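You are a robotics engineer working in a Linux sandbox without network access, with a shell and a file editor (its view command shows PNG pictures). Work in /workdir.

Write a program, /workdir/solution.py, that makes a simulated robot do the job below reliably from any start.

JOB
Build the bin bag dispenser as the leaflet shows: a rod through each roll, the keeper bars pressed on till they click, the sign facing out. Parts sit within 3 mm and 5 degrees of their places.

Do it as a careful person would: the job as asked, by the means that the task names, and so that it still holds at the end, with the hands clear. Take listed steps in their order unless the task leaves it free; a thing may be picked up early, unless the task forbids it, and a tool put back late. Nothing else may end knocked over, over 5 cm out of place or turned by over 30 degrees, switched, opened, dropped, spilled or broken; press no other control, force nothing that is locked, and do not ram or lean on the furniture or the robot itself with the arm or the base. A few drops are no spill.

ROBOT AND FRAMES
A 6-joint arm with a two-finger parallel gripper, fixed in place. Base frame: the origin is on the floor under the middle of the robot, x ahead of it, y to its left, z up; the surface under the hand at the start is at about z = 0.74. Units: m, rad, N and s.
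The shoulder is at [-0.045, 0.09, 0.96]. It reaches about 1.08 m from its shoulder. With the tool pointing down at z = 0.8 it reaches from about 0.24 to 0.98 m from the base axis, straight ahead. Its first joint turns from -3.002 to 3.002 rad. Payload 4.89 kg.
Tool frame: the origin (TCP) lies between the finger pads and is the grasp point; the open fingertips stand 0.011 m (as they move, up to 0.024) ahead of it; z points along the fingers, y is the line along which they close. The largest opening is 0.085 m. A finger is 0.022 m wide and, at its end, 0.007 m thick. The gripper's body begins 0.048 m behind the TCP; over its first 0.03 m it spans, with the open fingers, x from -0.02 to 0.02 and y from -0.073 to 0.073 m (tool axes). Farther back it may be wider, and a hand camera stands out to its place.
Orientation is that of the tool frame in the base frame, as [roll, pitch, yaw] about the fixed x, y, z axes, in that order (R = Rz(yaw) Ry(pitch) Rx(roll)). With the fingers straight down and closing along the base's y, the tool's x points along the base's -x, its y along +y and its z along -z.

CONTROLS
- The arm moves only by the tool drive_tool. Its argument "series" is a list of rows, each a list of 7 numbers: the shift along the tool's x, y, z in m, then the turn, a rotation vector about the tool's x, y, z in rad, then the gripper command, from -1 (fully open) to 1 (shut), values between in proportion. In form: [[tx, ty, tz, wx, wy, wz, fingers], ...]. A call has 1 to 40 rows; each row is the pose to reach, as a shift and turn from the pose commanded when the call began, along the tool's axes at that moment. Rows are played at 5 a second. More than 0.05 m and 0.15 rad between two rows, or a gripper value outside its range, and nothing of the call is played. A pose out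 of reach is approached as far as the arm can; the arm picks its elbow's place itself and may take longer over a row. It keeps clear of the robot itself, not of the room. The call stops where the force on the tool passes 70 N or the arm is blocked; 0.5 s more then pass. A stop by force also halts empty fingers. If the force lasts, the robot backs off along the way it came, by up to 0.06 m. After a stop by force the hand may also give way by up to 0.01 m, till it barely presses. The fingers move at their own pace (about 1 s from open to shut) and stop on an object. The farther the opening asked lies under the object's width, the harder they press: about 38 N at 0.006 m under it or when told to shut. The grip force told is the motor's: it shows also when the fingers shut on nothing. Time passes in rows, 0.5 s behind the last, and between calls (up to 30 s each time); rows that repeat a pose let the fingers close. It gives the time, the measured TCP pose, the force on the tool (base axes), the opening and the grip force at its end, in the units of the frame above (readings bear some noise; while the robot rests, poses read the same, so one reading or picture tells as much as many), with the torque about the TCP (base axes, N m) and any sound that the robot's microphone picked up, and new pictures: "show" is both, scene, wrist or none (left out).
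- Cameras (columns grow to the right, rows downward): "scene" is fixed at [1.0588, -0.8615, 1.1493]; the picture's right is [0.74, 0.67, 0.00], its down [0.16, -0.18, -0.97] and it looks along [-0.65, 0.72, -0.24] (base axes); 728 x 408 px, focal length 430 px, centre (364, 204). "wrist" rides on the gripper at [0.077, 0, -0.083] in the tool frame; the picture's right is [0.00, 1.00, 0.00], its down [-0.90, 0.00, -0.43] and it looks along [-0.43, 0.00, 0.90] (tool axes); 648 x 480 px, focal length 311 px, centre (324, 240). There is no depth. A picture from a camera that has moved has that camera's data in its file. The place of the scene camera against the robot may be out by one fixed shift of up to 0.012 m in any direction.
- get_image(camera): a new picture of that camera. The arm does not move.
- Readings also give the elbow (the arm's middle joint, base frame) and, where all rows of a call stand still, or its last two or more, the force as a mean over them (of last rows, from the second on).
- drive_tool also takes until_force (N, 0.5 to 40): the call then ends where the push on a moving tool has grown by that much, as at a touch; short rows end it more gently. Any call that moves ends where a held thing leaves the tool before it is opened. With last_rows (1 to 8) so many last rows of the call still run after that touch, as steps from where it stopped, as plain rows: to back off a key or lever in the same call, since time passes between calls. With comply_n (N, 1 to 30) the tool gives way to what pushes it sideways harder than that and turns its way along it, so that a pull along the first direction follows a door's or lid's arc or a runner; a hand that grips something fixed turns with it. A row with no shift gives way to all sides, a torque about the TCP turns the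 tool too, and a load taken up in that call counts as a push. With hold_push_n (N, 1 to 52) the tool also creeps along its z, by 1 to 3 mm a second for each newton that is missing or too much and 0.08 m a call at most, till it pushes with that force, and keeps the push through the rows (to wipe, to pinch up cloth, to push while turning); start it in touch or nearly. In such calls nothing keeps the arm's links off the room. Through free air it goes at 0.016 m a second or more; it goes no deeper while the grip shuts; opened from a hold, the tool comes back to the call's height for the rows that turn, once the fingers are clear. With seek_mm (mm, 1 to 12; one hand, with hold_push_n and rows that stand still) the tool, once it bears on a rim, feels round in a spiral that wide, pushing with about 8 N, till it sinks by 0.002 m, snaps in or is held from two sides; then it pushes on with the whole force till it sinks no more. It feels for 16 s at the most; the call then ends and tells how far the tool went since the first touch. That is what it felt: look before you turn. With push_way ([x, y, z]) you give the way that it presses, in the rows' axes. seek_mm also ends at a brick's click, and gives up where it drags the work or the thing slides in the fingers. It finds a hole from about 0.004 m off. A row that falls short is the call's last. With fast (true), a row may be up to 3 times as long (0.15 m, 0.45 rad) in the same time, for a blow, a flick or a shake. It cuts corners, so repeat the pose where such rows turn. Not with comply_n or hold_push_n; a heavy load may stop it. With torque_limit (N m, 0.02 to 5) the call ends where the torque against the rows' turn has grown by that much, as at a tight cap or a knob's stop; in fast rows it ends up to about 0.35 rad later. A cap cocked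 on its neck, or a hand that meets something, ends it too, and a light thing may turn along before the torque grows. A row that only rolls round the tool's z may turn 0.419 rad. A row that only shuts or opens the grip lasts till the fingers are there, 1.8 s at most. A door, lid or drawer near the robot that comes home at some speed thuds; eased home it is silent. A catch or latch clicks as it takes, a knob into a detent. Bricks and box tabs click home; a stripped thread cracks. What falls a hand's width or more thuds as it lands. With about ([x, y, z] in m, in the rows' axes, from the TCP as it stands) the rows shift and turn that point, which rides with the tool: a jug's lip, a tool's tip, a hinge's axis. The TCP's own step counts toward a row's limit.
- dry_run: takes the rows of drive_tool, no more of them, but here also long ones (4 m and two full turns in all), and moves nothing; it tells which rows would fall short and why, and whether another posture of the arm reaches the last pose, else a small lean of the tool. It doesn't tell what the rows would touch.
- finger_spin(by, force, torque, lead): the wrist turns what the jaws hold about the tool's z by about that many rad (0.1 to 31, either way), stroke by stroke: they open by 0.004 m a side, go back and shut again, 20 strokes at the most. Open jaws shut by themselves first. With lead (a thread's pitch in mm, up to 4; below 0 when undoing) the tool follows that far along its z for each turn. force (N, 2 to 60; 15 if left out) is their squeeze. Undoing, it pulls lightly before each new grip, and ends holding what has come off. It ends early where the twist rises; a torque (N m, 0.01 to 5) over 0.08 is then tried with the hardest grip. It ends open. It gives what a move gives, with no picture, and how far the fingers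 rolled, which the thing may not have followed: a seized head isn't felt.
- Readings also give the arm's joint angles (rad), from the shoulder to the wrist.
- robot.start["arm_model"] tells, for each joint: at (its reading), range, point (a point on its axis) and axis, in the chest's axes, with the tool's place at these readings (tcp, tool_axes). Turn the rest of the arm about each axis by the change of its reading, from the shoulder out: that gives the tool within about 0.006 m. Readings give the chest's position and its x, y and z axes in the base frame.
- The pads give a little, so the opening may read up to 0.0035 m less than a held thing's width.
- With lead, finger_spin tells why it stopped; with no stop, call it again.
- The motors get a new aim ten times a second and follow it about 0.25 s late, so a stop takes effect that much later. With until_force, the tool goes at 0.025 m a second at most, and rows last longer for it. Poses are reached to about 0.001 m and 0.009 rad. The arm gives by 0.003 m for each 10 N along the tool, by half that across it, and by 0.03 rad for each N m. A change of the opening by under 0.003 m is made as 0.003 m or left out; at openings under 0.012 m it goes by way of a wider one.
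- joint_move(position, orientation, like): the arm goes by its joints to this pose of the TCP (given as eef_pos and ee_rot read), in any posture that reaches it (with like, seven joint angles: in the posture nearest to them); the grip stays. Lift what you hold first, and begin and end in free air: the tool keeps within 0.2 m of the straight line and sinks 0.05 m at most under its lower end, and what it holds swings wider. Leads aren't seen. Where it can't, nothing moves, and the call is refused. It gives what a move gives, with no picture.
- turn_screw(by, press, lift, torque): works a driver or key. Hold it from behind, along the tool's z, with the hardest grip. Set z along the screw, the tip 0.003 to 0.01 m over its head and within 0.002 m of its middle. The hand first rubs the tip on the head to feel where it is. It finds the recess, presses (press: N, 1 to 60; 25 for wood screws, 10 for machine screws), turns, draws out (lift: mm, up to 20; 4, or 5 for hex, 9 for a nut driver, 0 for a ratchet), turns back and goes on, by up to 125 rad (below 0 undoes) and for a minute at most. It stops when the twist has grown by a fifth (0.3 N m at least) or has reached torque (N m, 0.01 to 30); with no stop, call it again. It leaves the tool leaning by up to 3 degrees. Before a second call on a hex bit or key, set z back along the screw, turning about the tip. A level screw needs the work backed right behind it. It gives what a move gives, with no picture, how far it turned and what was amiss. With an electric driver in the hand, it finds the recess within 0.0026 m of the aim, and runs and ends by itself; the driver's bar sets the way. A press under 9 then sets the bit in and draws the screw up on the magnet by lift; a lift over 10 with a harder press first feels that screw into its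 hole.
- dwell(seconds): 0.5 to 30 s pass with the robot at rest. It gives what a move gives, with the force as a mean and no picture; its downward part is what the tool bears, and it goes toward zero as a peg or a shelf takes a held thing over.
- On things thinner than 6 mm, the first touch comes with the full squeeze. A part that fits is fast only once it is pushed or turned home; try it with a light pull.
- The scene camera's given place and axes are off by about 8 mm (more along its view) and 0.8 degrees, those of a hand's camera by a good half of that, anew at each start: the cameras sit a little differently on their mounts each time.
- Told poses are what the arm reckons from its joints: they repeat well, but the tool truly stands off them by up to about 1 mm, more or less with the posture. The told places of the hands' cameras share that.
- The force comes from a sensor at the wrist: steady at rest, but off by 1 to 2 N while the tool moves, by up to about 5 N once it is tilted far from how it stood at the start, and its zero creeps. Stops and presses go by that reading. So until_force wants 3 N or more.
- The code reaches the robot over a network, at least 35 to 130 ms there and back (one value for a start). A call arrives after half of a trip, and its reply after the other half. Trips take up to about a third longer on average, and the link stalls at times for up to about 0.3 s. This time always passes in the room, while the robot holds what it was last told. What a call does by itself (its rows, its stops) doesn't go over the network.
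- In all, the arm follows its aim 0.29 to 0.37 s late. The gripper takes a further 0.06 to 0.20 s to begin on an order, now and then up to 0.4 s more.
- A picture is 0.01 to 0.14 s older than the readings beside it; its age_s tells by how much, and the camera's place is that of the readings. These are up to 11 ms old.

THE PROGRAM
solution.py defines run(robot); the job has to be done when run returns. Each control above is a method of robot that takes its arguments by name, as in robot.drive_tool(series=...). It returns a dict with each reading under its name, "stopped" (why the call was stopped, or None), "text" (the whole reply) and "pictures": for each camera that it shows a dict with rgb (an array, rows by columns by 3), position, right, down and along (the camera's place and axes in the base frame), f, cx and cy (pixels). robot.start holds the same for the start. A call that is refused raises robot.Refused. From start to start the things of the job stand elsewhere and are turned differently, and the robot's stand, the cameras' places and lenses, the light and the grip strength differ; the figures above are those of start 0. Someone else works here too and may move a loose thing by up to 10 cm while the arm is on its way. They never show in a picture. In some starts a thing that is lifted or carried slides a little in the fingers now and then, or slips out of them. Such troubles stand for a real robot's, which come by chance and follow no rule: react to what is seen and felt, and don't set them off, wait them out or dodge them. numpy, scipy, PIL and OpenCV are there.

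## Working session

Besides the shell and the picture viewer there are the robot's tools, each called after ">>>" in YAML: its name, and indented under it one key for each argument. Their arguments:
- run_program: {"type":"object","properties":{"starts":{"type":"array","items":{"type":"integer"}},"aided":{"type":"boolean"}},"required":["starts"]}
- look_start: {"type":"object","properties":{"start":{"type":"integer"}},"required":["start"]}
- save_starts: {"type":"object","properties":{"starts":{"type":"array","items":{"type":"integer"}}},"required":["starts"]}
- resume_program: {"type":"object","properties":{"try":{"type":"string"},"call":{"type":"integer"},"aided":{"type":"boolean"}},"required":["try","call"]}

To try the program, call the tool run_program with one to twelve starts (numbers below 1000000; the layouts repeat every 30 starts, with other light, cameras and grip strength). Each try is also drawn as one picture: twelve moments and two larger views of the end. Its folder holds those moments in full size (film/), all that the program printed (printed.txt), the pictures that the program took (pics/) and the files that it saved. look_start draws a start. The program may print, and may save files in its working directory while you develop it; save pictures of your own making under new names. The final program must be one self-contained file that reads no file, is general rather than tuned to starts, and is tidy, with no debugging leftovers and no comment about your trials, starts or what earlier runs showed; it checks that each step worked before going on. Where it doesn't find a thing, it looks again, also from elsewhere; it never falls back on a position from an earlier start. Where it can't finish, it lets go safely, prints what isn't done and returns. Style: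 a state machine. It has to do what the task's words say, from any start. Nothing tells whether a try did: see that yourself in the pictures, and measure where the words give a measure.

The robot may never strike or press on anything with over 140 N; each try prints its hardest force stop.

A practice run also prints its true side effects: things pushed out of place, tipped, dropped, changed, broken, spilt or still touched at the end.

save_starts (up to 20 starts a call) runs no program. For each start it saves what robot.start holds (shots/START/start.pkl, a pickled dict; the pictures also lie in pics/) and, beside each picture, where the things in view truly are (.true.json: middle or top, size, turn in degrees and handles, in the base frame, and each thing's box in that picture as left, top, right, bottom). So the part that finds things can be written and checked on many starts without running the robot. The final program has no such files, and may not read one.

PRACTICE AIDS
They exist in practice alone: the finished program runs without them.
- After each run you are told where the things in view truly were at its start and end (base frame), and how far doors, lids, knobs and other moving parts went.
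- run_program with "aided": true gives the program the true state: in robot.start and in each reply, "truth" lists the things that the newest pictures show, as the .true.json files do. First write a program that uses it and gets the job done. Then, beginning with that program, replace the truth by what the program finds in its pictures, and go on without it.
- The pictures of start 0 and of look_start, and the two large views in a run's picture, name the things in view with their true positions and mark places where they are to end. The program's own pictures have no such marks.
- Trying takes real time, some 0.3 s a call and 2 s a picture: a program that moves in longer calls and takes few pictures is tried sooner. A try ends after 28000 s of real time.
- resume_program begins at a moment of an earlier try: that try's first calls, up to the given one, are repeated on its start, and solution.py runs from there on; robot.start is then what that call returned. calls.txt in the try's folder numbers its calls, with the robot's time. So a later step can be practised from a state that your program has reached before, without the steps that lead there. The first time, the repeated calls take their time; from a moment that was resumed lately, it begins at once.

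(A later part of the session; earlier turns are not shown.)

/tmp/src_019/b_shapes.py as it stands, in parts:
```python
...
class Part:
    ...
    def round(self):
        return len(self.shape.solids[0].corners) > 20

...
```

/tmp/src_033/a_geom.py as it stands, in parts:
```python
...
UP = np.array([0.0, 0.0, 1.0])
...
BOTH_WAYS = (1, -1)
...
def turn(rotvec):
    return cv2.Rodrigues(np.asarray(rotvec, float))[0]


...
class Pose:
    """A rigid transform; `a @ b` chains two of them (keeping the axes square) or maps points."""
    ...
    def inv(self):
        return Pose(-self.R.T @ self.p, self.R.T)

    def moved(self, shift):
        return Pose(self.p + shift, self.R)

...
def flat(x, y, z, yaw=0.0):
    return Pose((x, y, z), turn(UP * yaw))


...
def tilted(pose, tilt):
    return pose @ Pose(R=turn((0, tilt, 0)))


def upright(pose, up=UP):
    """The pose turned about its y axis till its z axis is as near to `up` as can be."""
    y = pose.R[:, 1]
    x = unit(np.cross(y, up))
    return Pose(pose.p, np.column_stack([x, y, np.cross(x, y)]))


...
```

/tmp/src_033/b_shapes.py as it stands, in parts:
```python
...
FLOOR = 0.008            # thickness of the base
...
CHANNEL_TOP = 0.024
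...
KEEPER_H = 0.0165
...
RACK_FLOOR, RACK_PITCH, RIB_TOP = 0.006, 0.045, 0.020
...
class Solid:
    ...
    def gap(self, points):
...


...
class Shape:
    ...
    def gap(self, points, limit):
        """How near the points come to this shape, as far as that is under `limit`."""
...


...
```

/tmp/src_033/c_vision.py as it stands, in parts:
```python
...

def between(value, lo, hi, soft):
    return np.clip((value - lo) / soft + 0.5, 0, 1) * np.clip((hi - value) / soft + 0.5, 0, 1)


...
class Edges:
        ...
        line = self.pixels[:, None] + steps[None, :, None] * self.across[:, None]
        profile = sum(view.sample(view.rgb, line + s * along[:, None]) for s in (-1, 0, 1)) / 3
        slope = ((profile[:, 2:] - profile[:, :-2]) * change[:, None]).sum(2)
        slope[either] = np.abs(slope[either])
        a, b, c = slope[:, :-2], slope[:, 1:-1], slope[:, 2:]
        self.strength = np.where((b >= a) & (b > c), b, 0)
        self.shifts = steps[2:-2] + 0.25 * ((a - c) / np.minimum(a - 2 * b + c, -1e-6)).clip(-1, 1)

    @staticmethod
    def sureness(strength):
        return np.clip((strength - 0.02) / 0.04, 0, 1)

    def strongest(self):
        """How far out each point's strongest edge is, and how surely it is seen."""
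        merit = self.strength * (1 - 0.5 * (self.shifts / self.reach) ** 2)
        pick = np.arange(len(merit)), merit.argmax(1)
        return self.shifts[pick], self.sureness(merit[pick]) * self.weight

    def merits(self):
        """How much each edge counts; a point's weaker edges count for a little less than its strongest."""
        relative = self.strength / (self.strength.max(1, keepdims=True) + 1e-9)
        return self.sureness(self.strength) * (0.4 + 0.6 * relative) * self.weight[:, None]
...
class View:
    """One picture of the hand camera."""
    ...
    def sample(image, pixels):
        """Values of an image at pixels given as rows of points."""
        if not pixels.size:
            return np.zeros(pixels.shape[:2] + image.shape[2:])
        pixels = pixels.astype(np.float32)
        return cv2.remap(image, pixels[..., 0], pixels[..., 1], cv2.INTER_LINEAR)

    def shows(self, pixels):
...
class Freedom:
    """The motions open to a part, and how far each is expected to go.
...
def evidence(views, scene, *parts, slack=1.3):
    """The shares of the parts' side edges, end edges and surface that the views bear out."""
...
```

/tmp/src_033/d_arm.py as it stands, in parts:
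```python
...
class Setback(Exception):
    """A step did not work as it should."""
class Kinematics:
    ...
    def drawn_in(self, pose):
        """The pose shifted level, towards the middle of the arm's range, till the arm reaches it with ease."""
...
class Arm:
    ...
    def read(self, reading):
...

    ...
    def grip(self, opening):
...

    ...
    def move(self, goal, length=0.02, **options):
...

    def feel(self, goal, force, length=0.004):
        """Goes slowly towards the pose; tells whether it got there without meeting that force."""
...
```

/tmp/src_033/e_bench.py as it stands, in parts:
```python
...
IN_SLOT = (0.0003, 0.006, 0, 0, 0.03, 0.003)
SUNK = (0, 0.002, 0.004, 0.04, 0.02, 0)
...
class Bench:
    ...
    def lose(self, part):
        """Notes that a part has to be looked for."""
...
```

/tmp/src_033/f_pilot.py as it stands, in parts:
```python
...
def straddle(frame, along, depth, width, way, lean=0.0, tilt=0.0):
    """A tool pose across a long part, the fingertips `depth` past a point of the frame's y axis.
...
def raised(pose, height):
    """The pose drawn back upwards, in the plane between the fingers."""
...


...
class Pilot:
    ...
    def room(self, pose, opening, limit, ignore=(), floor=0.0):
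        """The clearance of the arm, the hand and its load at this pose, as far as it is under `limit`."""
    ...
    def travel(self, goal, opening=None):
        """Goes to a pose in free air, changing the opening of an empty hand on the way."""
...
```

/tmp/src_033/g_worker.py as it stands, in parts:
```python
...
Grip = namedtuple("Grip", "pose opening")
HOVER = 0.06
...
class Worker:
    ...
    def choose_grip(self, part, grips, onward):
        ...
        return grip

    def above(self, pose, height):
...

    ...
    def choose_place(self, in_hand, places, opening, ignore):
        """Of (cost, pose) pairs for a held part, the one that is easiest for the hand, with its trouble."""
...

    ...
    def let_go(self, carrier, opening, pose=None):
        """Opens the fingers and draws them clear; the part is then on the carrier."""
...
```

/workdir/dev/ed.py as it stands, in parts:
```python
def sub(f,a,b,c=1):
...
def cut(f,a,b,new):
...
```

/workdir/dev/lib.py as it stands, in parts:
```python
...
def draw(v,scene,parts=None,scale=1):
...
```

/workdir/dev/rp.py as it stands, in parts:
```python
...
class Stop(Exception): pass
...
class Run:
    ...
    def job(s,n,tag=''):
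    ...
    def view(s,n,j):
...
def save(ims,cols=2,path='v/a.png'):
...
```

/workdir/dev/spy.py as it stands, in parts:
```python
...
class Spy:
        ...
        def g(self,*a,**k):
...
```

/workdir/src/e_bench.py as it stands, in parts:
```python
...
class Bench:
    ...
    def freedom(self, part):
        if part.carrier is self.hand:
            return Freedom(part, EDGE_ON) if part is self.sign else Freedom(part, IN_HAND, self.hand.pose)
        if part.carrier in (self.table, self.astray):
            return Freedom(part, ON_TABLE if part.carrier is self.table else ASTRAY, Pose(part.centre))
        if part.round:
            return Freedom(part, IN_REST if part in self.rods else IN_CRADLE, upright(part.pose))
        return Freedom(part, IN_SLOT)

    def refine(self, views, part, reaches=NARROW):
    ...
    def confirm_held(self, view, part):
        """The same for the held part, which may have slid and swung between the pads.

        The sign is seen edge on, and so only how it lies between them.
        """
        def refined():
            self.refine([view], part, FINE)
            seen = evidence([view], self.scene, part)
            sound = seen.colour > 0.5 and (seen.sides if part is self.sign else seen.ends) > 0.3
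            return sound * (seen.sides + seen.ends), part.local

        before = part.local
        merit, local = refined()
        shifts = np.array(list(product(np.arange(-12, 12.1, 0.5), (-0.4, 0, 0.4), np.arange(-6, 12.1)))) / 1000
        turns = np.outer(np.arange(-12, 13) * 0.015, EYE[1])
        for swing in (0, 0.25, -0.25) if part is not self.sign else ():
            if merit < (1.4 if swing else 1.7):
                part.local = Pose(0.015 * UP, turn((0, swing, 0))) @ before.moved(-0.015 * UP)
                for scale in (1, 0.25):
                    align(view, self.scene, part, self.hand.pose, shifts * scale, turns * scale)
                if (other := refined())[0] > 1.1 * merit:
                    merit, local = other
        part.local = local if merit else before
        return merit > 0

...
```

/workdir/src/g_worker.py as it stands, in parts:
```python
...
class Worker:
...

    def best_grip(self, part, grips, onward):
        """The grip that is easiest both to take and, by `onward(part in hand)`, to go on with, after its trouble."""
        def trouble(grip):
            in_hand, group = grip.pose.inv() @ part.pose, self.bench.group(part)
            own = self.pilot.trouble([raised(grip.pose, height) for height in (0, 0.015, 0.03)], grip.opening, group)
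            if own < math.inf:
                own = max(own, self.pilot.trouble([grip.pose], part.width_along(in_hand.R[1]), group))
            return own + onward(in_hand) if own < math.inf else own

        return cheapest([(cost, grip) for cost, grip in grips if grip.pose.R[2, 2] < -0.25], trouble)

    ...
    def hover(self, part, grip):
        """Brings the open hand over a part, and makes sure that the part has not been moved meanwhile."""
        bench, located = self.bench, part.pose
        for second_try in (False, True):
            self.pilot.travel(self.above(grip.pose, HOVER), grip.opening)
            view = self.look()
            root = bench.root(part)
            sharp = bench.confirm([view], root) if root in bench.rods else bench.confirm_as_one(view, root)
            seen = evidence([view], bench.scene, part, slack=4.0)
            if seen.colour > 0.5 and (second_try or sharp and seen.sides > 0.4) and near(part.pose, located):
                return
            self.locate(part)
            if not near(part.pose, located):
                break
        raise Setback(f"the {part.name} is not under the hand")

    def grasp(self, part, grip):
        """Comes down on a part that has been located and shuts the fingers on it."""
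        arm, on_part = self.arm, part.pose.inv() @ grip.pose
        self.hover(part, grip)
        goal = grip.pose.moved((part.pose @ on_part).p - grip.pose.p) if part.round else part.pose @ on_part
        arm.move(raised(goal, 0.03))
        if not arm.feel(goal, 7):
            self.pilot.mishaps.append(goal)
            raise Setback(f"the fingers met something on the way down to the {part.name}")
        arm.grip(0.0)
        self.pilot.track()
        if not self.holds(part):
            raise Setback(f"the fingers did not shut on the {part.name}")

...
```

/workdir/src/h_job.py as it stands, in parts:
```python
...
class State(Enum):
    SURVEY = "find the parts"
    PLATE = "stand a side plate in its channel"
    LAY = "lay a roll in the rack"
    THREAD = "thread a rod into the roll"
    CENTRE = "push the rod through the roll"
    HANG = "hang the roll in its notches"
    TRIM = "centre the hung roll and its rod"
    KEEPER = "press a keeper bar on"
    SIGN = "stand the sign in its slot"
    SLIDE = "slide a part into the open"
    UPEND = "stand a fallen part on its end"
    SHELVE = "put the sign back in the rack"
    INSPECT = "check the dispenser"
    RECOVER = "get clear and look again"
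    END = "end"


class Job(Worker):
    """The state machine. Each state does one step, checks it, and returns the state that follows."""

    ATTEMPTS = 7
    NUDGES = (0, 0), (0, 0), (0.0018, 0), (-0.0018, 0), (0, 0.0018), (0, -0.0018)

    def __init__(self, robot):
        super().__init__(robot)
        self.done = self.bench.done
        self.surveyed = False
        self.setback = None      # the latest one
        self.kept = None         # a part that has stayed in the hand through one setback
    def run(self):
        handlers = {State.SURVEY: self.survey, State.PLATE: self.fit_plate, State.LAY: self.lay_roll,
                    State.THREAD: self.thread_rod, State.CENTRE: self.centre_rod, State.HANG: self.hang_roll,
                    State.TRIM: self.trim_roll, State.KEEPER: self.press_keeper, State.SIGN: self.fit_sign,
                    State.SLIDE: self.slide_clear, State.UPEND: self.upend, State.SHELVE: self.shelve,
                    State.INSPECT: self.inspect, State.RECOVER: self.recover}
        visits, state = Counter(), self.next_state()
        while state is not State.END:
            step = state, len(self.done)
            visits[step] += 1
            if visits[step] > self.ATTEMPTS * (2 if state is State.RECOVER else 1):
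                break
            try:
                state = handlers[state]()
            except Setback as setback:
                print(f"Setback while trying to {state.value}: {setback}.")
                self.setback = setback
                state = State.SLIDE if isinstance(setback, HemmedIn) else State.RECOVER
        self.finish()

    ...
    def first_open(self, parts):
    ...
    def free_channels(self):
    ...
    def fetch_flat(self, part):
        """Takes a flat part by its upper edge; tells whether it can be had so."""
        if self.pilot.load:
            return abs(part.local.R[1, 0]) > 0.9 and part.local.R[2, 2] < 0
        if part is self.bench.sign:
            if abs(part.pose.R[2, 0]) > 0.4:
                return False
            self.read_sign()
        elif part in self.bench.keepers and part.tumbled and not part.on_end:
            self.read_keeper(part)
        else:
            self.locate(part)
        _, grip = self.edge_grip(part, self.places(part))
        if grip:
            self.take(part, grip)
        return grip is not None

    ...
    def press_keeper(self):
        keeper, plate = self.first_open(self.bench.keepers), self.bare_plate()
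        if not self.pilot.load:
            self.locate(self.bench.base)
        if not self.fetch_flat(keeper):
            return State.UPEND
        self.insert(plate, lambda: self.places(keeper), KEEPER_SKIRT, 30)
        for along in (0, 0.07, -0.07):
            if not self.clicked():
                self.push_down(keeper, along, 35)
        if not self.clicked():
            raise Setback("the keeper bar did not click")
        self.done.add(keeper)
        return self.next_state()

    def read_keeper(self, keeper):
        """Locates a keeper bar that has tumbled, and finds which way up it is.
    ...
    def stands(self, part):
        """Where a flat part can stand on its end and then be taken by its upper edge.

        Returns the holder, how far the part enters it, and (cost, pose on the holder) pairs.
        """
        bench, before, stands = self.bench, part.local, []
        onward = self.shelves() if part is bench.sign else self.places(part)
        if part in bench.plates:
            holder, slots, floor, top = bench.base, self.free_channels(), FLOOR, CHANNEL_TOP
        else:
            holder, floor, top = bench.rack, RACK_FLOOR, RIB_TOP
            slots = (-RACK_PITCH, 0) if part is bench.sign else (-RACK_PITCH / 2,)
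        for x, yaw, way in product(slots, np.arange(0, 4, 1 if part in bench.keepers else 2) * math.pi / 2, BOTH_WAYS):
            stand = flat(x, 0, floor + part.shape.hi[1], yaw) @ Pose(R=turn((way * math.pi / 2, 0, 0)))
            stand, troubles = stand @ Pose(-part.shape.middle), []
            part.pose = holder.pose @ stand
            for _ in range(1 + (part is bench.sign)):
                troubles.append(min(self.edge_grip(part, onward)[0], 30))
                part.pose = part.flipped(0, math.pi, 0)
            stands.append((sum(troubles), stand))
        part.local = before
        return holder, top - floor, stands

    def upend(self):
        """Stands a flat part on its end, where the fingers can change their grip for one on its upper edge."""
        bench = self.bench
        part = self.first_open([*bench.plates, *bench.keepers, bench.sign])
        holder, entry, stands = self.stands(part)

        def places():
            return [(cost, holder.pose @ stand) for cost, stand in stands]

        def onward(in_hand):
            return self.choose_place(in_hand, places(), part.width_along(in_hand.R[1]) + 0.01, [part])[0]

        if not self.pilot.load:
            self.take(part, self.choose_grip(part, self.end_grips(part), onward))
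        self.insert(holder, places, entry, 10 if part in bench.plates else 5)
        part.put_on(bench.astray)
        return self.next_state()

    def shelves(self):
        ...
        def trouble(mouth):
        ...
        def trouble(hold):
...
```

```bash
cd /workdir && s() { dev/lg $1 $2 $3 | grep -v "seen#.* base\|one#.* base" | cut -c1-140; }; n=$(grep -m1 "DROP bar" runs/033_start15/log.txt | sed 's/ *\.\([0-9]*\).*/\1/'); ALL=1 s 33_15 $n $((n+45)); echo ------; n=$(grep -m1 "DROP bar" runs/033_start18/log.txt | sed 's/ *\.\([0-9]*\).*/\1/'); s 33_18 $n 220
```

```text
    .129 DROP bar row 6/31 [0.8206, 0.1574, 0.98] o=0.0
!! the part has slipped out of the fingers
    .130 t=253.2 1r  [0.8206, 0.1574, 0.98] F[-0.3, -0.8, -0.4] o=0.0099
    .131 t=257.4 17r  [0.825, 0.2679, 1.0687] F[-0.6, 0.7, -0.7] o=0.0853
    .133 t=261.0 14r  [0.7583, 0.1617, 1.0682] F[-0.5, 0.2, 0.1] o=0.0853
    .135 t=264.6 14r  [0.8605, 0.0881, 1.0681] F[0.0, -0.7, 0.3] o=0.0853
    .137 t=272.9 36r  [0.7731, 0.1617, 1.0688] F[0.2, -1.1, -0.4] o=0.0853
  find#138 keeper bar True 99/98/81 [0.838 0.182 0.749]
  fallen#138 keeper bar True table [0.838 0.182 0.749] [0. 0. 1.] err [-0.8, 0.3, 1.1] tilt 90
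== KEEPER 138 t 272.9 cpu 82
    .139 t=286.3 28r  [0.647, 0.5017, 0.9991] F[-0.1, -1.0, -0.2] o=0.0853
    .141 t=292.6 23r  [0.7081, 0.2448, 0.8511] F[-1.2, 2.6, -1.3] o=0.0853
  seen#142 keeper bar True 100/80/86 err [-0.7, 0.6, 1.1] tilt 90
    .143 t=296.6 13r  [0.8619, 0.1472, 0.9223] F[-0.4, -1.9, 0.1] o=0.0853
  seen#144 keeper bar True 100/100/53 err [-1.4, 0.6, 1.1] tilt 90
  groove 0.14
  groove 0.15
  groove 0.47
  groove 0.17
  groove 0.14
  groove 0.15
  groove 0.17
  groove 0.47
  grip keeper bar [-0.031 -0.043  0.008] [-0.24 -0.17 -0.96] cpu 85
    .145 t=306.0 37r  [0.8649, 0.2034, 0.8399] F[1.1, -0.7, -0.3] o=0.03
  one#146 keeper bar True [1.0, 0.8, 0.97] err [-1.1, -0.1, -0.8] tilt 90
    .147 t=307.7 4r  [0.8743, 0.2063, 0.8099] F[1.0, -0.7, -0.2] o=0.03
    .148 t=310.4 8r 7 [0.8744, 0.2068, 0.7802] F[1.0, -0.3, 0.1] o=0.03
    .149 t=311.7 1r  [0.8744, 0.2069, 0.7804] F[1.0, -0.8, 0.3] o=0.0168
    .150 t=313.0 3r  [0.8745, 0.2069, 0.8099] F[0.6, -0.6, -1.7] o=0.0168
    .151 t=314.4 4r  [0.8648, 0.2042, 0.8403] F[0.9, -1.1, -1.4] o=0.0168
  load#152 keeper bar 92/93/89 [-32.2, -0.1, 43.0] pitch 17.0 slope 0.1 err [-0.7, -0.2, -0.6] tilt 90
    .153 t=321.7 31r  [0.6985, 0.2297, 1.0141] F[0.7, -3.1, -1.8] o=0.0168
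  load#154 keeper bar 28/100/79 [-33.4, 0.4, 36.4] pitch 16.0 slope -88.9 err [-8.3, -1.9, 0.1] tilt 91
  one#154 plate rack False [0.62, 0.0, 0.94] err [-0.0, -0.5, 0.8] tilt 0
    .155 t=328.0 18r  [0.6841, 0.2538, 1.01] F[1.7, -2.2, -0.8] o=0.0 heard:thud STOP stopped in row 4: the held thing left the tool; the co
!! the part has slipped out of the fingers
    .156 t=329.4 1r  [0.6841, 0.2537, 1.0101] F[1.5, -2.4, -0.6] o=0.0099 heard:thud
    .157 t=333.4 16r  [0.6406, 0.3563, 1.0687] F[-0.6, 0.2, -0.7] o=0.0853
    .159 t=337.2 14r  [0.5951, 0.2395, 1.0687] F[-0.3, 0.1, 0.1] o=0.0853
    .161 t=340.8 14r  [0.7077, 0.1847, 1.0687] F[-0.3, -1.5, 0.4] o=0.0853
    .163 t=348.9 36r  [0.7291, 0.2907, 1.0686] F[-0.1, -1.2, -0.8] o=0.0853
  find#164 keeper bar False  [0.    0.    0.749]
  fallen#164 keeper bar False heap [0.68  0.273 0.77 ] [-0.25 -0.93 -0.28] err [128.4, -43.2, -51.2] tilt 0
    .165 t=360.3 14r  [0.6155, 0.4082, 1.1735] F[-0.2, 0.7, -0.5] o=0.0853
    .167 t=364.0 14r  [0.5407, 0.2178, 1.1734] F[-1.1, 0.1, 0.3] o=0.0853
    .169 t=367.7 14r  [0.725, 0.1302, 1.1735] F[-0.4, -1.2, 0.0] o=0.0853
    .171 t=375.8 36r  [0.6726, 0.2644, 1.1739] F[0.3, -1.6, -0.4] o=0.0853
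  find#172 keeper bar False  [0.    0.    0.749]
  fallen#172 keeper bar False heap [0.68  0.273 0.77 ] [-0.25 -0.93 -0.28] err [128.4, -43.2, -51.2] tilt 0
    .173 t=390.4 23r  [0.538, 0.0474, 1.1899] F[0.5, -1.3, -0.3] o=0.0853
------
    .89 DROP bar row 10/31 [0.8062, 0.2357, 0.9803] o=0.0
!! the part has slipped out of the fingers
  find#98 keeper bar True 97/100/79 [0.844 0.18  0.749]
  fallen#98 keeper bar True table [0.844 0.18  0.749] [0. 0. 1.] err [0.2, 0.6, 0.7] tilt 180
== KEEPER 98 t 214.8 cpu 78
  seen#102 keeper bar True 100/100/62 err [-0.1, 0.2, 0.7] tilt 180
  seen#104 keeper bar True 100/100/75 err [0.9, 0.5, 0.7] tilt 180
  groove 0.67
  groove 0.62
  groove 0.00
  groove 0.00
  groove 0.67
  groove 0.62
  groove 0.00
  groove 0.00
  grip keeper bar [ 0.     0.047 -0.018] [ 0.39  0.18 -0.9 ] cpu 81
  one#106 keeper bar True [0.99, 1.0, 0.76] err [0.3, 0.5, -0.7] tilt 180
    .108 t=247.9 8r 7 [0.8027, 0.1602, 0.7747] F[0.6, -0.1, 1.2] o=0.0292
    .110 t=250.5 3r  [0.802, 0.1599, 0.8045] F[0.3, 1.1, 1.2] o=0.0 STOP stopped in row 3: the held thing left the tool; the commande
!! the part has slipped out of the fingers
  find#121 keeper bar True 100/100/78 [0.843 0.179 0.749]
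  fallen#121 keeper bar True table [0.843 0.179 0.749] [0. 0. 1.] err [0.4, 0.7, 0.7] tilt 180
== KEEPER 121 t 275.5 cpu 89
  seen#125 keeper bar True 100/100/65 err [0.0, 0.5, 0.7] tilt 180
  seen#127 keeper bar True 100/100/74 err [1.0, 0.4, 0.7] tilt 180
  groove 0.67
  groove 0.61
  groove 0.00
  groove 0.01
  groove 0.67
  groove 0.61
  groove 0.01
  groove 0.00
  grip keeper bar [ 0.     0.047 -0.018] [ 0.39  0.18 -0.9 ] cpu 92
  one#129 keeper bar True [0.96, 1.0, 0.84] err [0.0, 0.5, -0.7] tilt 180
    .131 t=308.7 8r 7 [0.8012, 0.1598, 0.7751] F[0.7, 0.8, 1.0] o=0.0296
  load#135 keeper bar 100/100/78 [-30.5, -0.0, 45.1] pitch -25.6 slope 0.2 err [-0.3, -0.4, 0.5] tilt 179
  load#137 keeper bar 93/100/66 [-30.7, 0.0, 44.5] pitch -25.7 slope 89.7 err [-0.1, -1.0, -0.9] tilt 90
  one#137 plate rack False [0.0, 0.0, 0.94] err [-0.2, -0.3, 0.4] tilt 0
  seen#139 plate rack True 89/94/94 err [-0.4, -0.1, 0.4] tilt 0
  load#141 keeper bar 95/100/70 [-30.2, 0.1, 47.1] pitch -28.1 slope 87.6 err [-0.1, -0.8, -0.3] tilt 87
  one#141 plate rack False [0.12, 0.0, 0.94] err [-0.4, -0.1, 0.4] tilt 0
  load#143 keeper bar 96/100/69 [-30.2, 0.1, 47.1] pitch -28.1 slope 89.9 err [-0.2, -1.0, 0.1] tilt 90
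  one#143 plate rack True [1.0, 1.0, 0.94] err [-1.1, -0.4, 0.4] tilt 0
    .145 t=340.0 12r 5 [0.7222, 0.3001, 0.9033] F[-1.3, -1.3, 1.4] o=0.016 TOUCH 11
  load#146 keeper bar 93/66/67 [-30.3, 0.1, 47.1] pitch -28.0 slope 89.8 err [0.0, -1.5, -0.6] tilt 90
== KEEPER 149 t 346.0 cpu 98
  seen#155 keeper bar True 94/96/90 err [-1.2, 0.2, -0.8] tilt 90
    .156 t=363.0 25r  [0.7474, 0.266, 0.9831] F[3.0, 0.7, -3.7] o=0.0359 STOP stopped in row 23: the force on the tool passed its limit at
!! the arm was held up on its way
== KEEPER 156 t 363.0 cpu 100
  gone ['keeper bar']
!! no longer in its place: keeper bar
  find#166 keeper bar True 81/38/75 [0.779 0.312 0.749]
  fallen#166 keeper bar True heap [0.772 0.313 0.768] [ 0.22 -0.08  0.97] err [-0.1, -0.1, 2.2] tilt 168
== KEEPER 166 t 387.8 cpu 107
  seen#172 keeper bar True 99/90/79 err [-1.1, 0.0, 0.2] tilt 168
  seen#176 keeper bar True 97/100/92 err [0.2, 0.4, -0.2] tilt 168
  groove 0.65
  groove 0.51
  groove 0.01
  groove 0.03
  groove 0.65
  groove 0.51
  groove 0.03
  groove 0.01
  grip keeper bar [ 0.    -0.05  -0.018] [ 0.34  0.41 -0.85] cpu 111
  one#178 keeper bar True [0.99, 0.33, 0.86] err [-0.1, 0.2, 0.2] tilt 168
    .180 t=432.5 8r 7 [0.7517, 0.2698, 0.7953] F[0.2, 1.1, 0.4] o=0.0296
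  load#184 keeper bar 95/86/79 [-27.1, 0.2, 49.7] pitch 33.9 slope -4.4 err [0.3, 0.0, 0.4] tilt 167
  load#186 keeper bar 88/93/79 [-27.5, 0.2, 49.7] pitch 33.6 slope -89.8 err [-0.3, 1.1, -1.1] tilt 90
  one#186 plate rack False [1.0, 0.0, 0.97] err [-1.8, -1.0, 0.4] tilt 0
  seen#188 plate rack True 91/93/92 err [-0.9, -0.5, 0.4] tilt 0
  load#190 keeper bar 93/100/81 [-27.6, 0.2, 49.7] pitch 33.6 slope -89.7 err [-0.2, 0.7, -0.9] tilt 90
  one#190 plate rack False [0.33, 0.0, 0.98] err [-0.9, -0.5, 0.4] tilt 0
  load#192 keeper bar 100/100/73 [-27.6, 0.2, 49.7] pitch 33.6 slope -89.9 err [0.7, 0.6, -0.8] tilt 90
  one#192 plate rack True [1.0, 0.97, 0.91] err [-1.5, -0.6, 0.4] tilt 0
    .194 t=459.6 12r 5 [0.7236, 0.2998, 0.9048] F[-1.2, -1.0, 2.0] o=0.016 TOUCH 11
  load#195 keeper bar 98/100/76 [-27.4, 0.2, 50.2] pitch 33.8 slope -89.6 err [-0.3, 1.7, -0.0] tilt 90
== KEEPER 198 t 463.9 cpu 114
  seen#204 keeper bar True 93/100/92 err [1.3, -0.6, -0.6] tilt 90
  gone ['keeper bar']
!! no longer in its place: keeper bar
  find#214 keeper bar False  [0.    0.    0.749]
  fallen#214 keeper bar True heap [0.862 0.175 0.771] [-0.11 -0.21  0.97] err [0.2, -0.3, 0.5] tilt 85
== KEEPER 214 t 500.0 cpu 124
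VERDICT 11 side 1.1, side 0.3, rod 248.7(-245.1), black 361.2(-346.9), rod 210.2(-206.7), green 459.9(-450.3), rod 170.8(-167.0), blue 342.6
```

```bash
cd /workdir && s() { dev/lg $1 $2 $3 | grep -v "seen#.* base\|one#.* base\|groove\|seen#.*rack\|find#" | cut -c1-135; }; n=$(grep -m1 "DROP sign" runs/033_start19/log.txt | sed 's/ *\.\([0-9]*\).*/\1/'); s 33_19 $n 330; echo ------;  s 33_21 34 200
```

```text
    .218 DROP sign row 9/21 [0.6375, 0.3684, 0.98] o=0.0
!! the part has slipped out of the fingers
  fallen#227 sign True heap [0.732 0.327 0.756] [-0.85  0.    0.52] err [-0.2, 0.2, -1.4] tilt 60
== SIGN 227 t 481.1 cpu 124
!! there is no room to take the sign
  one#229 sign True [1.0, 1.0, 0.88] err [-0.2, 0.3, -1.5] tilt 60
    .230 t=504.9 19r 5 [0.7358, 0.3212, 0.7818] F[-0.9, 0.7, 1.5] o=0.0 TOUCH 18
  fallen#244 sign True heap [0.662 0.278 0.757] [0.89 0.09 0.45] err [0.8, -0.2, -0.2] tilt 65
== SIGN 244 t 537.7 cpu 140
!! there is no room to take the sign
  one#246 sign True [0.97, 1.0, 0.99] err [0.5, -0.5, 0.5] tilt 65
    .247 t=555.7 18r 5 [0.6608, 0.2763, 0.7835] F[-0.9, 0.0, 0.2] o=0.0 TOUCH 17
  fallen#261 sign True heap [0.616 0.241 0.747] [0.99 0.05 0.15] err [0.6, -0.5, -0.2] tilt 90
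== SIGN 261 t 586.9 cpu 148
  grip sign [0.022 0.049 0.018] [-0.48 -0.24 -0.84] cpu 149
  one#263 sign True [0.93, 0.45, 0.96] err [0.6, -0.3, -0.6] tilt 90
    .265 t=600.3 8r 7 [0.6553, 0.2696, 0.7709] F[-1.5, -0.3, 0.3] o=0.0493
!! the fingers did not shut on the sign
== SIGN 269 t 606.9 cpu 149
  grip sign [0.022 0.049 0.018] [-0.48 -0.24 -0.84] cpu 150
  one#271 sign False [0.18, 0.33, 0.81] err [1.5, 1.1, -6.8] tilt 90
  seen#275 sign True 100/100/99 err [-0.5, -0.1, -0.0] tilt 90
!! the sign is not under the hand
== SIGN 275 t 616.4 cpu 151
  grip sign [0.022 0.049 0.018] [-0.43 -0.3  -0.85] cpu 152
  one#277 sign True [0.95, 0.52, 0.97] err [-0.4, -1.0, -0.9] tilt 90
    .279 t=626.8 8r 7 [0.647, 0.2768, 0.7701] F[-2.1, -0.3, 0.1] o=0.049
  load#283 sign 82/24/99 [-28.2, 0.0, 46.4] pitch -34.3 slope 3.0 err [-0.0, -1.4, -1.8] tilt 91
  load#285 sign 82/36/99 [-28.2, 0.0, 46.4] pitch -34.4 slope 89.9 err [0.6, -0.8, -1.4] tilt 90
  one#285 plate rack False [0.4, 0.0, 0.98] err [4.4, 13.0, 0.0] tilt 0
!! the sign sits askew in the fingers
    .292 t=651.6 14r 5 [0.6475, 0.2763, 0.7724] F[-1.7, -0.9, 1.9] o=0.036 TOUCH 14
  fallen#303 sign True heap [0.611 0.245 0.746] [1.   0.05 0.04] err [0.3, -0.0, -0.6] tilt 90
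== SIGN 303 t 675.4 cpu 159
  grip sign [0.022 0.049 0.018] [-0.4  -0.33 -0.85] cpu 160
  one#305 sign True [0.95, 0.73, 0.96] err [0.2, 0.8, -1.0] tilt 90
    .307 t=688.6 8r 7 [0.6476, 0.2773, 0.771] F[-2.1, -0.2, 1.2] o=0.0493
  load#311 sign 71/57/99 [-28.1, 0.0, 46.4] pitch -34.1 slope 2.5 err [0.1, -0.2, -1.2] tilt 90
  load#313 sign 78/69/99 [-28.1, 0.0, 46.4] pitch -34.1 slope 89.9 err [1.6, 1.1, -0.7] tilt 90
  one#313 plate rack False [1.0, 0.0, 0.96] err [0.1, 5.3, 0.0] tilt 0
  load#317 sign 76/72/99 [-28.1, 0.0, 46.4] pitch -34.2 slope 89.9 err [0.9, 0.7, -1.0] tilt 90
  one#317 plate rack False [1.0, 0.0, 0.96] err [-0.0, -0.1, 0.0] tilt 0
  load#319 sign 100/75/98 [-28.1, 0.0, 46.4] pitch -34.1 slope 89.9 err [0.3, 1.1, -0.4] tilt 90
  one#319 plate rack False [0.38, 0.0, 0.95] err [-0.0, -0.1, 0.0] tilt 0
    .321 t=712.3 12r 5 [0.696, 0.358, 0.8706] F[-2.1, 4.0, 0.6] o=0.036 TOUCH 10
  load#322 sign 100/59/97 [-28.0, 0.0, 46.5] pitch -34.1 slope 89.9 err [0.6, 0.7, -1.1] tilt 90
== SIGN 325 t 716.3 cpu 162
VERDICT 11 side 0.3, side 0.8, rod 271.8(-269.4), black 415.8(-319.6), rod 232.8(-229.8), green 356.3(-348.6), rod 193.3(-189.5), blue 
------
    .37 DROP plate row 5/19 [0.6051, 0.393, 1.0298] o=0.0
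!! the part has slipped out of the fingers
  fallen#46 side plate True heap [0.634 0.402 0.781] [-0.72 -0.    0.7 ] err [-0.3, 0.0, -0.1] tilt 46
== PLATE 46 t 114.8 cpu 65
  seen#50 side plate True 76/62/98 err [0.1, -0.0, -0.4] tilt 46
!! there is no room to take the side plate
  one#52 side plate True [0.74, 0.95, 1.0] err [-0.2, 0.1, -0.8] tilt 46
    .53 t=137.1 19r 5 [0.6275, 0.4063, 0.8098] F[0.1, 0.3, -0.3] o=0.0 TOUCH 18
  fallen#67 side plate True heap [0.628 0.389 0.789] [-0.4   0.   -0.91] err [-12.2, 0.0, -3.7] tilt 46
== PLATE 67 t 168.3 cpu 74
  seen#71 side plate True 53/31/96 err [-8.0, -4.8, -0.5] tilt 46
  grip side plate [-0.015  0.064  0.033] [ 0.87  0.14 -0.47] cpu 76
  one#73 side plate False [0.29, 0.08, 0.94] err [-8.0, -4.8, -0.5] tilt 46
  seen#77 side plate False 44/32/97 err [-4.5, -3.8, 1.3] tilt 46
  seen#77 side plate False 41/42/97 err [-0.6, -1.2, 0.7] tilt 46
  seen#79 side plate True 45/35/96 err [-5.2, -4.2, 0.9] tilt 46
  one#81 side plate False [0.17, 0.05, 0.96] err [-5.2, -4.2, 0.9] tilt 46
    .83 t=210.4 8r 7 [0.5953, 0.3399, 0.7975] F[-0.1, 0.0, 1.0] o=0.0792
!! the fingers did not shut on the side plate
== PLATE 87 t 216.1 cpu 78
  seen#91 side plate False 20/21/77 err [-17.8, 5.4, -5.5] tilt 46
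  seen#91 side plate False 20/21/77 err [-17.8, 5.4, -5.6] tilt 46
  seen#93 side plate False 12/12/78 err [-16.1, 5.2, -1.7] tilt 46
  seen#93 side plate False 20/21/78 err [-17.5, 5.2, -5.1] tilt 46
!! the side plate is not where it was
  fallen#101 side plate True heap [0.648 0.39  0.781] [-0.71  0.01 -0.71] err [-0.5, -1.3, 0.7] tilt 46
== PLATE 101 t 247.4 cpu 89
  seen#105 side plate True 52/43/96 err [0.1, -1.1, 0.5] tilt 46
  grip side plate [-0.019  0.064  0.033] [ 0.75  0.28 -0.6 ] cpu 91
  one#107 side plate False [0.38, 0.15, 0.98] err [0.1, -1.1, 0.5] tilt 46
  seen#111 side plate True 54/42/96 err [0.0, -1.0, 0.6] tilt 46
  one#113 side plate False [0.27, 0.13, 0.98] err [0.0, -1.0, 0.6] tilt 46
    .115 t=287.3 8r 7 [0.6102, 0.3362, 0.7943] F[-0.8, -0.5, 0.6] o=0.0787
  load#119 side plate 78/47/98 [-42.8, -0.3, 53.0] pitch -34.5 slope -0.0 err [-0.3, -2.0, -0.1] tilt 46
  load#121 side plate 83/58/99 [-42.7, -0.4, 53.5] pitch -34.8 slope 89.6 err [0.5, -0.4, -0.6] tilt 90
  load#123 side plate 86/40/99 [-42.5, -0.4, 53.4] pitch -34.8 slope 89.5 err [0.5, -0.6, -0.6] tilt 90
    .125 t=325.5 14r 10 [0.4029, 0.6196, 0.9179] F[1.9, -0.5, 0.5] o=0.0659 TOUCH 13
  load#126 side plate 83/47/99 [-42.5, -0.5, 53.9] pitch -35.1 slope 89.5 err [0.1, -0.9, -0.3] tilt 90
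== PLATE 129 t 335.3 cpu 119
  seen#133 side plate False 71/28/98 err [0.5, 0.9, -0.4] tilt 90
  seen#133 side plate True 73/39/98 err [0.5, -2.4, -0.5] tilt 90
  one#135 side plate False [0.28, 0.04, 0.8] err [0.5, -2.4, -0.5] tilt 90
  seen#139 side plate True 80/35/98 err [-0.2, -3.6, -0.9] tilt 90
  one#141 side plate False [0.77, 0.0, 0.81] err [-0.2, -3.6, -0.9] tilt 90
    .143 t=373.7 8r 7 [0.3938, 0.5773, 0.8178] F[-0.8, -0.4, 1.2] o=0.0221
!! the side plate sits askew in the fingers
    .152 t=393.7 14r 5 [0.3944, 0.5778, 0.8317] F[0.0, -1.7, 2.2] o=0.0061 TOUCH 12
  fallen#163 side plate True heap [0.418 0.604 0.853] [ 0.01  1.   -0.  ] err [1.4, -0.0, -0.4] tilt 90
== PLATE 163 t 417.9 cpu 138
  seen#167 side plate True 84/30/98 err [0.1, 0.7, -0.5] tilt 90
  one#169 side plate False [1.0, 0.0, 0.87] err [0.1, 0.7, -0.5] tilt 90
  seen#173 side plate True 80/30/98 err [0.3, 0.7, -0.3] tilt 90
  one#175 side plate False [0.95, 0.0, 0.9] err [0.3, 0.7, -0.3] tilt 90
    .177 t=459.6 8r 7 [0.3923, 0.5753, 0.8219] F[-0.8, -0.1, 1.4] o=0.0221
!! the side plate sits askew in the fingers
    .186 t=479.4 14r 5 [0.3926, 0.5757, 0.8264] F[-1.6, 0.4, 1.8] o=0.0061 TOUCH 14
  fallen#197 side plate True heap [0.417 0.603 0.853] [ 0.01  1.   -0.  ] err [1.1, 0.1, -0.2] tilt 90
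== PLATE 197 t 503.4 cpu 155
VERDICT 11 side 72.0, side 147.7, rod 257.6(252.6), black 430.1(385.3), rod 218.7(213.2), green 381.0(356.6), rod 179.1(173.0), blue 36
```

```bash
cd /workdir && dev/lg 33_11 | grep -v "seen#.* base\|one#.* base\|groove\|seen#.*rack\|find#" | awk '/DROP bar/,0' | cut -c1-135 | head -24; cat > /tmp/t3.py <<'E'
exec(open('dev/rp.py').read())
ims=[]
for r in ('33_21','33_11','33_19'):
    R=Run(r); L=open(R.dir+'/log.txt').read().split('\n')
    import re
    ns=[]
    for i,l in enumerate(L):
        if 'askew' in l:
            n=max(int(m[1]) for x in L[:i] if (m:=re.match(r'\s+\.(\d+) ',x))); ns.append(n+1)
    for n in ns[:2]:
        j=R.job(n,'setback'); v=R.view(n,j); p=j.pilot.load
        print(r,n,np.round(evidence([v],j.bench.scene,p),2)); ims.append(draw(v,j.bench.scene))
save(ims,3)
E
python /tmp/t3.py
```

```text
    .91 DROP bar row 7/29 [0.7458, 0.1569, 0.9802] o=0.0
!! the part has slipped out of the fingers
  fallen#100 keeper bar True table [0.701 0.152 0.748] [0. 0. 1.] err [-0.2, 0.6, 0.5] tilt 180
== KEEPER 100 t 217.3 cpu 86
  seen#104 keeper bar True 96/100/78 err [-0.7, 0.6, 0.5] tilt 180
  seen#106 keeper bar True 96/100/81 err [1.2, 0.5, 0.5] tilt 180
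  grip keeper bar [ 0.    -0.065 -0.022] [-0.28 -0.33 -0.9 ] cpu 90
  one#108 keeper bar True [0.99, 1.0, 0.79] err [-0.4, 1.3, -0.5] tilt 180
    .110 t=256.9 8r 7 [0.7414, 0.2021, 0.7786] F[-0.5, -0.7, -0.5] o=0.0288
  load#114 keeper bar 100/100/61 [-46.3, 0.1, 55.0] pitch 25.3 slope 0.7 err [0.1, 1.1, -1.1] tilt 180
!! the keeper bar sits askew in the fingers
    .119 t=288.3 14r 5 [0.7419, 0.2026, 0.779] F[-0.8, -1.2, 0.1] o=0.016 TOUCH 14
  fallen#130 keeper bar True table [0.7   0.154 0.748] [0. 0. 1.] err [1.1, 0.2, 0.5] tilt 180
== KEEPER 130 t 311.9 cpu 104
  seen#134 keeper bar True 96/100/78 err [-0.3, -0.1, 0.5] tilt 180
  seen#136 keeper bar True 100/100/82 err [1.8, -0.3, 0.5] tilt 180
  grip keeper bar [-0.    -0.065 -0.022] [-0.28 -0.33 -0.9 ] cpu 107
  one#138 keeper bar True [0.96, 1.0, 0.8] err [-0.7, 0.9, -0.5] tilt 180
    .140 t=348.4 8r 7 [0.7411, 0.2027, 0.7788] F[-1.1, -0.7, -0.7] o=0.0292
  load#144 keeper bar 100/100/60 [-46.0, 0.3, 55.3] pitch 25.6 slope 0.4 err [-0.5, 1.4, -0.7] tilt 180
!! the keeper bar sits askew in the fingers
    .149 t=380.2 14r 5 [0.7418, 0.2034, 0.7786] F[-0.5, -0.8, 0.4] o=0.016 TOUCH 14
  fallen#160 keeper bar True table [0.7   0.154 0.748] [0. 0. 1.] err [0.7, -0.0, 0.5] tilt 180
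== KEEPER 160 t 403.8 cpu 123
33_21 147 [1.   0.   0.87]
33_21 181 [0.98 0.   0.87]
33_11 116 [0.27 0.   0.41]
33_11 146 [0.89 0.33 0.45]
33_19 289 [0.3  0.45 0.98]
```

View /workdir/v/a.png

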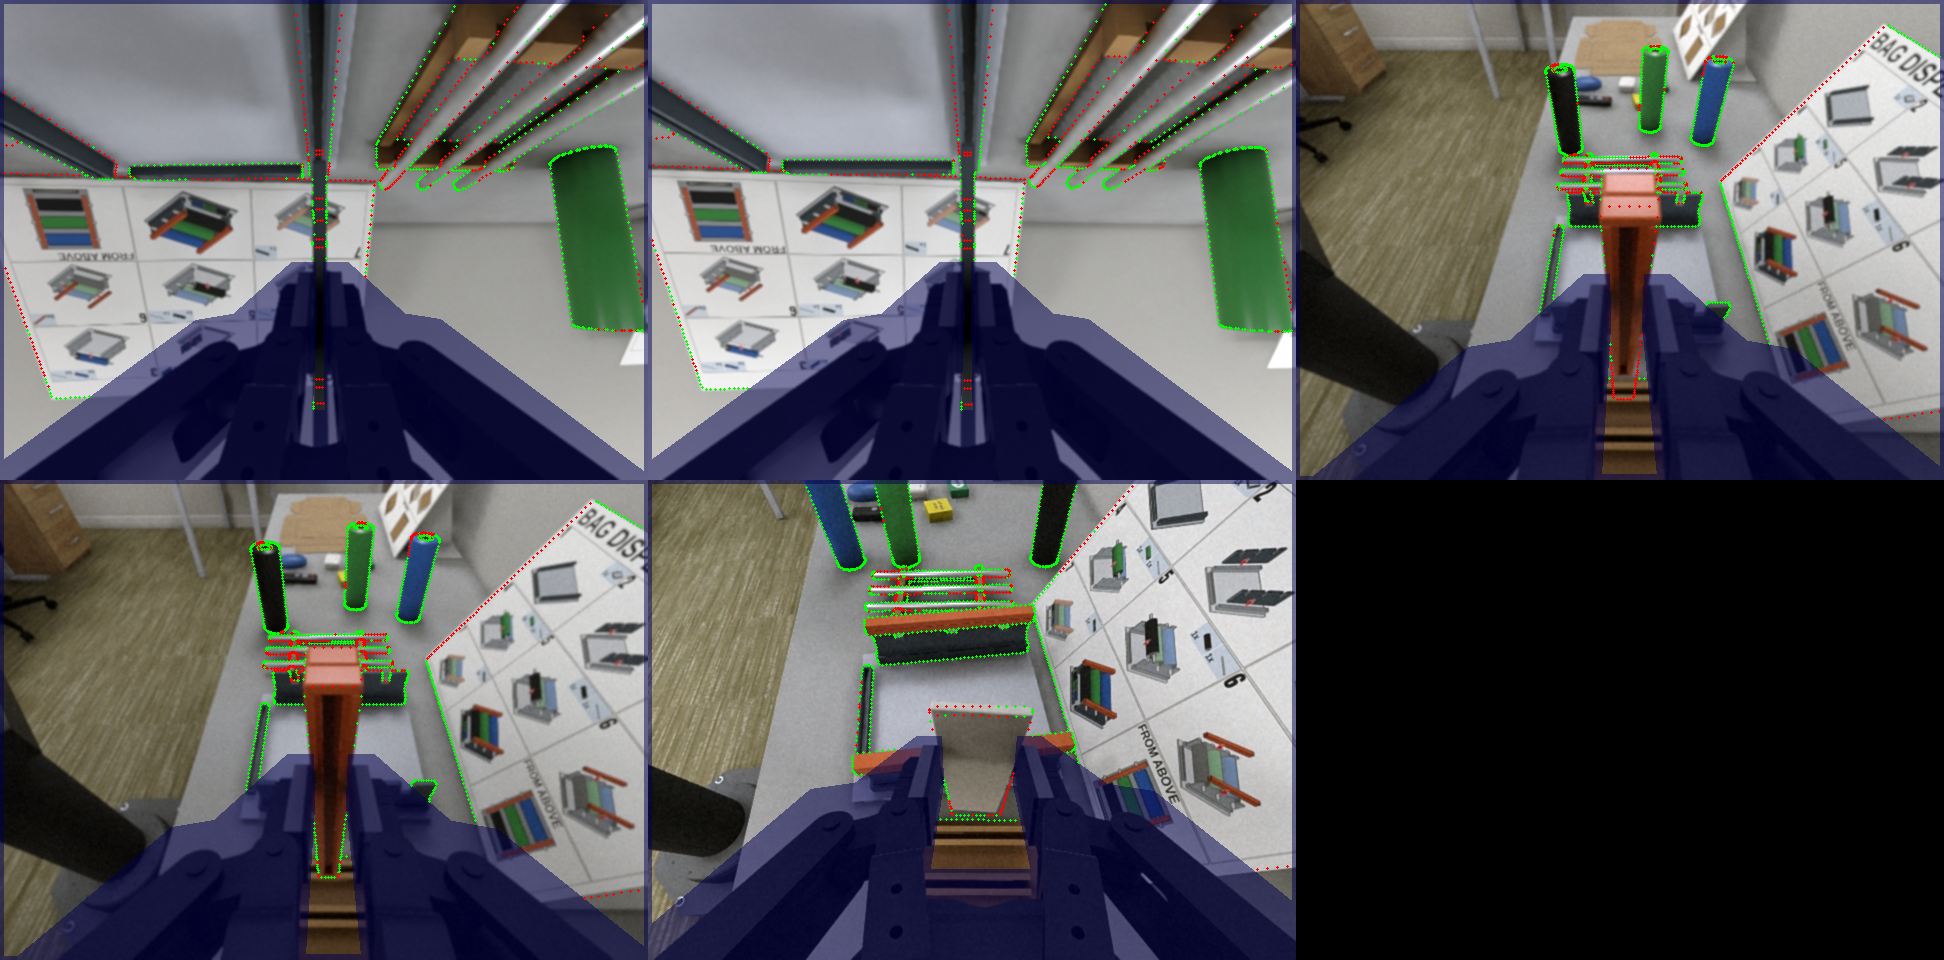

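```bash
cd /workdir && cat > /tmp/e.py <<'E'
exec(open('dev/ed.py').read())
# crash
sub('c','''        pixels = pixels.astype(np.float32)
        return cv2.remap(image, pixels[..., 0], pixels[..., 1], cv2.INTER_LINEAR)
''','''        if pixels.shape[1] > REMAP_LIMIT:
            return np.hstack([View.sample(image, half) for half in np.array_split(pixels, 2, axis=1)])
        pixels = pixels.astype(np.float32)
        return cv2.remap(image, pixels[..., 0], pixels[..., 1], cv2.INTER_LINEAR)
''')
sub('c','''def between(value''','''REMAP_LIMIT = 30000      # OpenCV samples no more points than this in a row


def between(value''')
# tumbled parts
sub('e','''        return Freedom(part, IN_SLOT)
''','''        return Freedom(part, np.maximum(IN_SLOT, SUNK) if part.tumbled else IN_SLOT, Pose(part.centre, part.pose.R))
''')
sub('e','''        The sign is seen edge on, and so only how it lies between them.
''','''        The sign is seen edge on, and so only how it lies between them. Little may show of a part that has tumbled.
''')
sub('e','''            return sound * (seen.sides + seen.ends), part.local
''','''            sound = sound or part.tumbled and seen.colour > 0.3 and max(seen.sides, seen.ends) > 0.4
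            return sound * (seen.sides + seen.ends), part.local
''')
# approach from the side for parts on end
sub('g','''    def best_grip(self, part, grips, onward):''','''    @staticmethod
    def short_of(part, pose, distance):
        """Where the open hand is before it comes to a grip: above it, or behind it if a flat part stands on end."""
        return pose.moved(-distance * pose.R[:, 2]) if part.on_end and not part.round else raised(pose, distance)

    def best_grip(self, part, grips, onward):''')
sub('g','''            own = self.pilot.trouble([raised(grip.pose, height) for height in (0, 0.015, 0.03)], grip.opening, group)
''','''            own = self.pilot.trouble([self.short_of(part, grip.pose, by) for by in (0, 0.015, 0.03)], grip.opening, group)
''')
sub('g','''            self.pilot.travel(self.above(grip.pose, HOVER), grip.opening)
''','''            self.pilot.travel(self.pilot.kinematics.drawn_in(self.short_of(part, grip.pose, HOVER)), grip.opening)
''')
sub('g','''        arm.move(raised(goal, 0.03))
        if not arm.feel(goal, 7):''','''        arm.move(self.short_of(part, goal, 0.03))
        if not arm.feel(goal, 7):''')
# keepers are tipped, not upended
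sub('h','''    UPEND = "stand a fallen part on its end"
''','''    TIP = "tip a keeper bar onto its groove"
    UPEND = "stand a fallen part on its end"
''')
sub('h','''State.SLIDE: self.slide_clear, State.UPEND: self.upend, State.SHELVE: self.shelve,
                    State.INSPECT''','''State.SLIDE: self.slide_clear, State.TIP: self.tip_keeper, State.UPEND: self.upend,
                    State.SHELVE: self.shelve, State.INSPECT''')
sub('h','''        if not self.fetch_flat(keeper):
            return State.UPEND''','''        if not self.fetch_flat(keeper):
            return State.TIP''')
sub('h','ATTEMPTS = 7','ATTEMPTS = 12')
sub('h','''    @staticmethod
    def end_grips(part):''','''    def tipping_places(self, keeper):
        """Free places nearby to let go of a keeper bar: on its groove, or on an edge from which it falls that way."""
        bench, before, middle, places = self.bench, keeper.local, keeper.centre, []
        for x, y, yaw in product((0, 0.08, -0.08), (0, 0.08, -0.08), np.radians(np.arange(0, 360, 30))):
            keeper.pose = spot = flat(middle[0] + x, middle[1] + y, bench.table.pose.p[2], yaw)
            if all(keeper.gap(other, 0.02) > 0.015 for other in bench.scene if other is not keeper):
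                risk = 10 * math.hypot(x, y) + 10 * max(map(bench.over_edge, spot @ keeper.shape.corners))
                for cost, tilt in ((0, 0), (3, 0.65), (3, -0.65), (30, 2.22), (30, -2.22)):
                    pose = tilted(spot, tilt) @ Pose(-keeper.shape.middle)
                    places.append((risk + cost, pose.moved(UP * (spot.p[2] - (pose @ keeper.shape.corners)[:, 2].min()))))
        keeper.local = before
        return places

    def tip_keeper(self):
        """Takes a keeper bar by the rim that is uppermost, and sets it down so that it ends nearer to upright."""
        bench, keeper = self.bench, self.first_open(self.bench.keepers)
        places, opening = self.tipping_places(keeper), KEEPER_H + 0.005
        if not self.pilot.load:
            grips = []
            for quarter, way, lean in product(range(4), BOTH_WAYS, (0, 0.3, -0.3, 0.6, -0.6)):
                top = tilted(Pose(keeper.centre, keeper.pose.R), quarter * math.pi / 2) @ Pose((0, 0, KEEPER_H / 2))
                pose = straddle(top, -way * 0.01, 0.0045 - 0.006 * abs(lean), KEEPER_H, way, lean)
                grips.append((6 * abs(lean) + 10 * (1 - top.R[2, 2]), Grip(pose, KEEPER_H + 0.012)))
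            self.take(keeper, self.choose_grip(keeper, grips, lambda held: self.choose_place(held, places, opening, [keeper])[0]))
        _, place = self.choose_place(keeper.local, places, opening, [keeper])
        if place is None:
            raise Setback("there is no room to put the keeper bar down")
        goal = place @ keeper.local.inv()
        self.pilot.travel(self.above(goal, 0.04))
        self.arm.feel(raised(goal, -0.01), 3.5, 0.003)
        self.let_go(bench.astray, opening)
        bench.lose(keeper)
        return State.RECOVER

    @staticmethod
    def end_grips(part):''')
cut('h','''        bench, before, stands = self.bench, part.local, []''','''            stand, troubles = ''','''        bench, before, stands = self.bench, part.local, []
        if part is bench.sign:
            holder, slots, floor, top, onward = bench.rack, (-RACK_PITCH, 0), RACK_FLOOR, RIB_TOP, self.shelves()
        else:
            holder, slots, floor, top, onward = bench.base, self.free_channels(), FLOOR, CHANNEL_TOP, self.places(part)
        for x, yaw, way in product(slots, (0, math.pi), BOTH_WAYS):
            stand = flat(x, 0, floor + part.shape.hi[1], yaw) @ Pose(R=turn((way * math.pi / 2, 0, 0)))
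''')
sub('h','''        part = self.first_open([*bench.plates, *bench.keepers, bench.sign])
''','''        part = self.first_open([*bench.plates, bench.sign])
''')
sub('h','part in self.bench.keepers and part.tumbled and not part.on_end','part in self.bench.keepers and part.tumbled')
E
python /tmp/e.py; sed -n 1,12p src/c_vision.py; cat > /tmp/t2.py <<'E'
exec(open('dev/rp.py').read())
import time
for r,n in (('33_11',106),('33_15',144),('33_18',104),('33_18',176),('32_5',33)):
    R=Run(r); j=R.job(n,'seen keeper'); b=j.bench; k=j.first_open(b.keepers)
    ns=[m[0] for m in R.models if m[1]=='seen keeper bar' and m[0]<=n][-2:]; vs=[R.view(q,j) for q in ns]
    it=iter(vs); j.locate=lambda *a: next(it); j.read_keeper(k); t=time.time()
    def take(p,g):
        print(r,'up',k.pose.R[2].round(2),'grip z',g.pose.R[:,2].round(2),end=' ')
        ih=g.pose.inv()@p.pose; c,pl=j.choose_place(ih,j.tipping_places(k),0.0215,[k]); tool=pl@ih.inv()
        print('cost %.1f'%c,'place',(pl@k.shape.middle-k.centre).round(3),pl.R[2].round(2),'tool z',tool.R[:,2].round(2),'room',round(j.pilot.room(tool,0.0215,0.02,[k]),4),'%.0fs'%(time.time()-t)); raise Stop()
    j.take=take
    try: j.tip_keeper()
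    except Stop: pass
    except Setback as e: print(r,e,'%.0fs'%(time.time()-t))
E
python /tmp/t2.py
```

```text
# ---------------------------------------------------------------- seeing

REMAP_LIMIT = 30000      # OpenCV samples no more points than this in a row


def between(value, lo, hi, soft):
    return np.clip((value - lo) / soft + 0.5, 0, 1) * np.clip((hi - value) / soft + 0.5, 0, 1)


def told_pose(picture):
33_11 there is no room to take the keeper bar 0s
33_15 there is no room to take the keeper bar 0s
33_18 there is no room to take the keeper bar 0s
33_18 there is no room to take the keeper bar 0s
32_5 there is no room to take the keeper bar 0s
```

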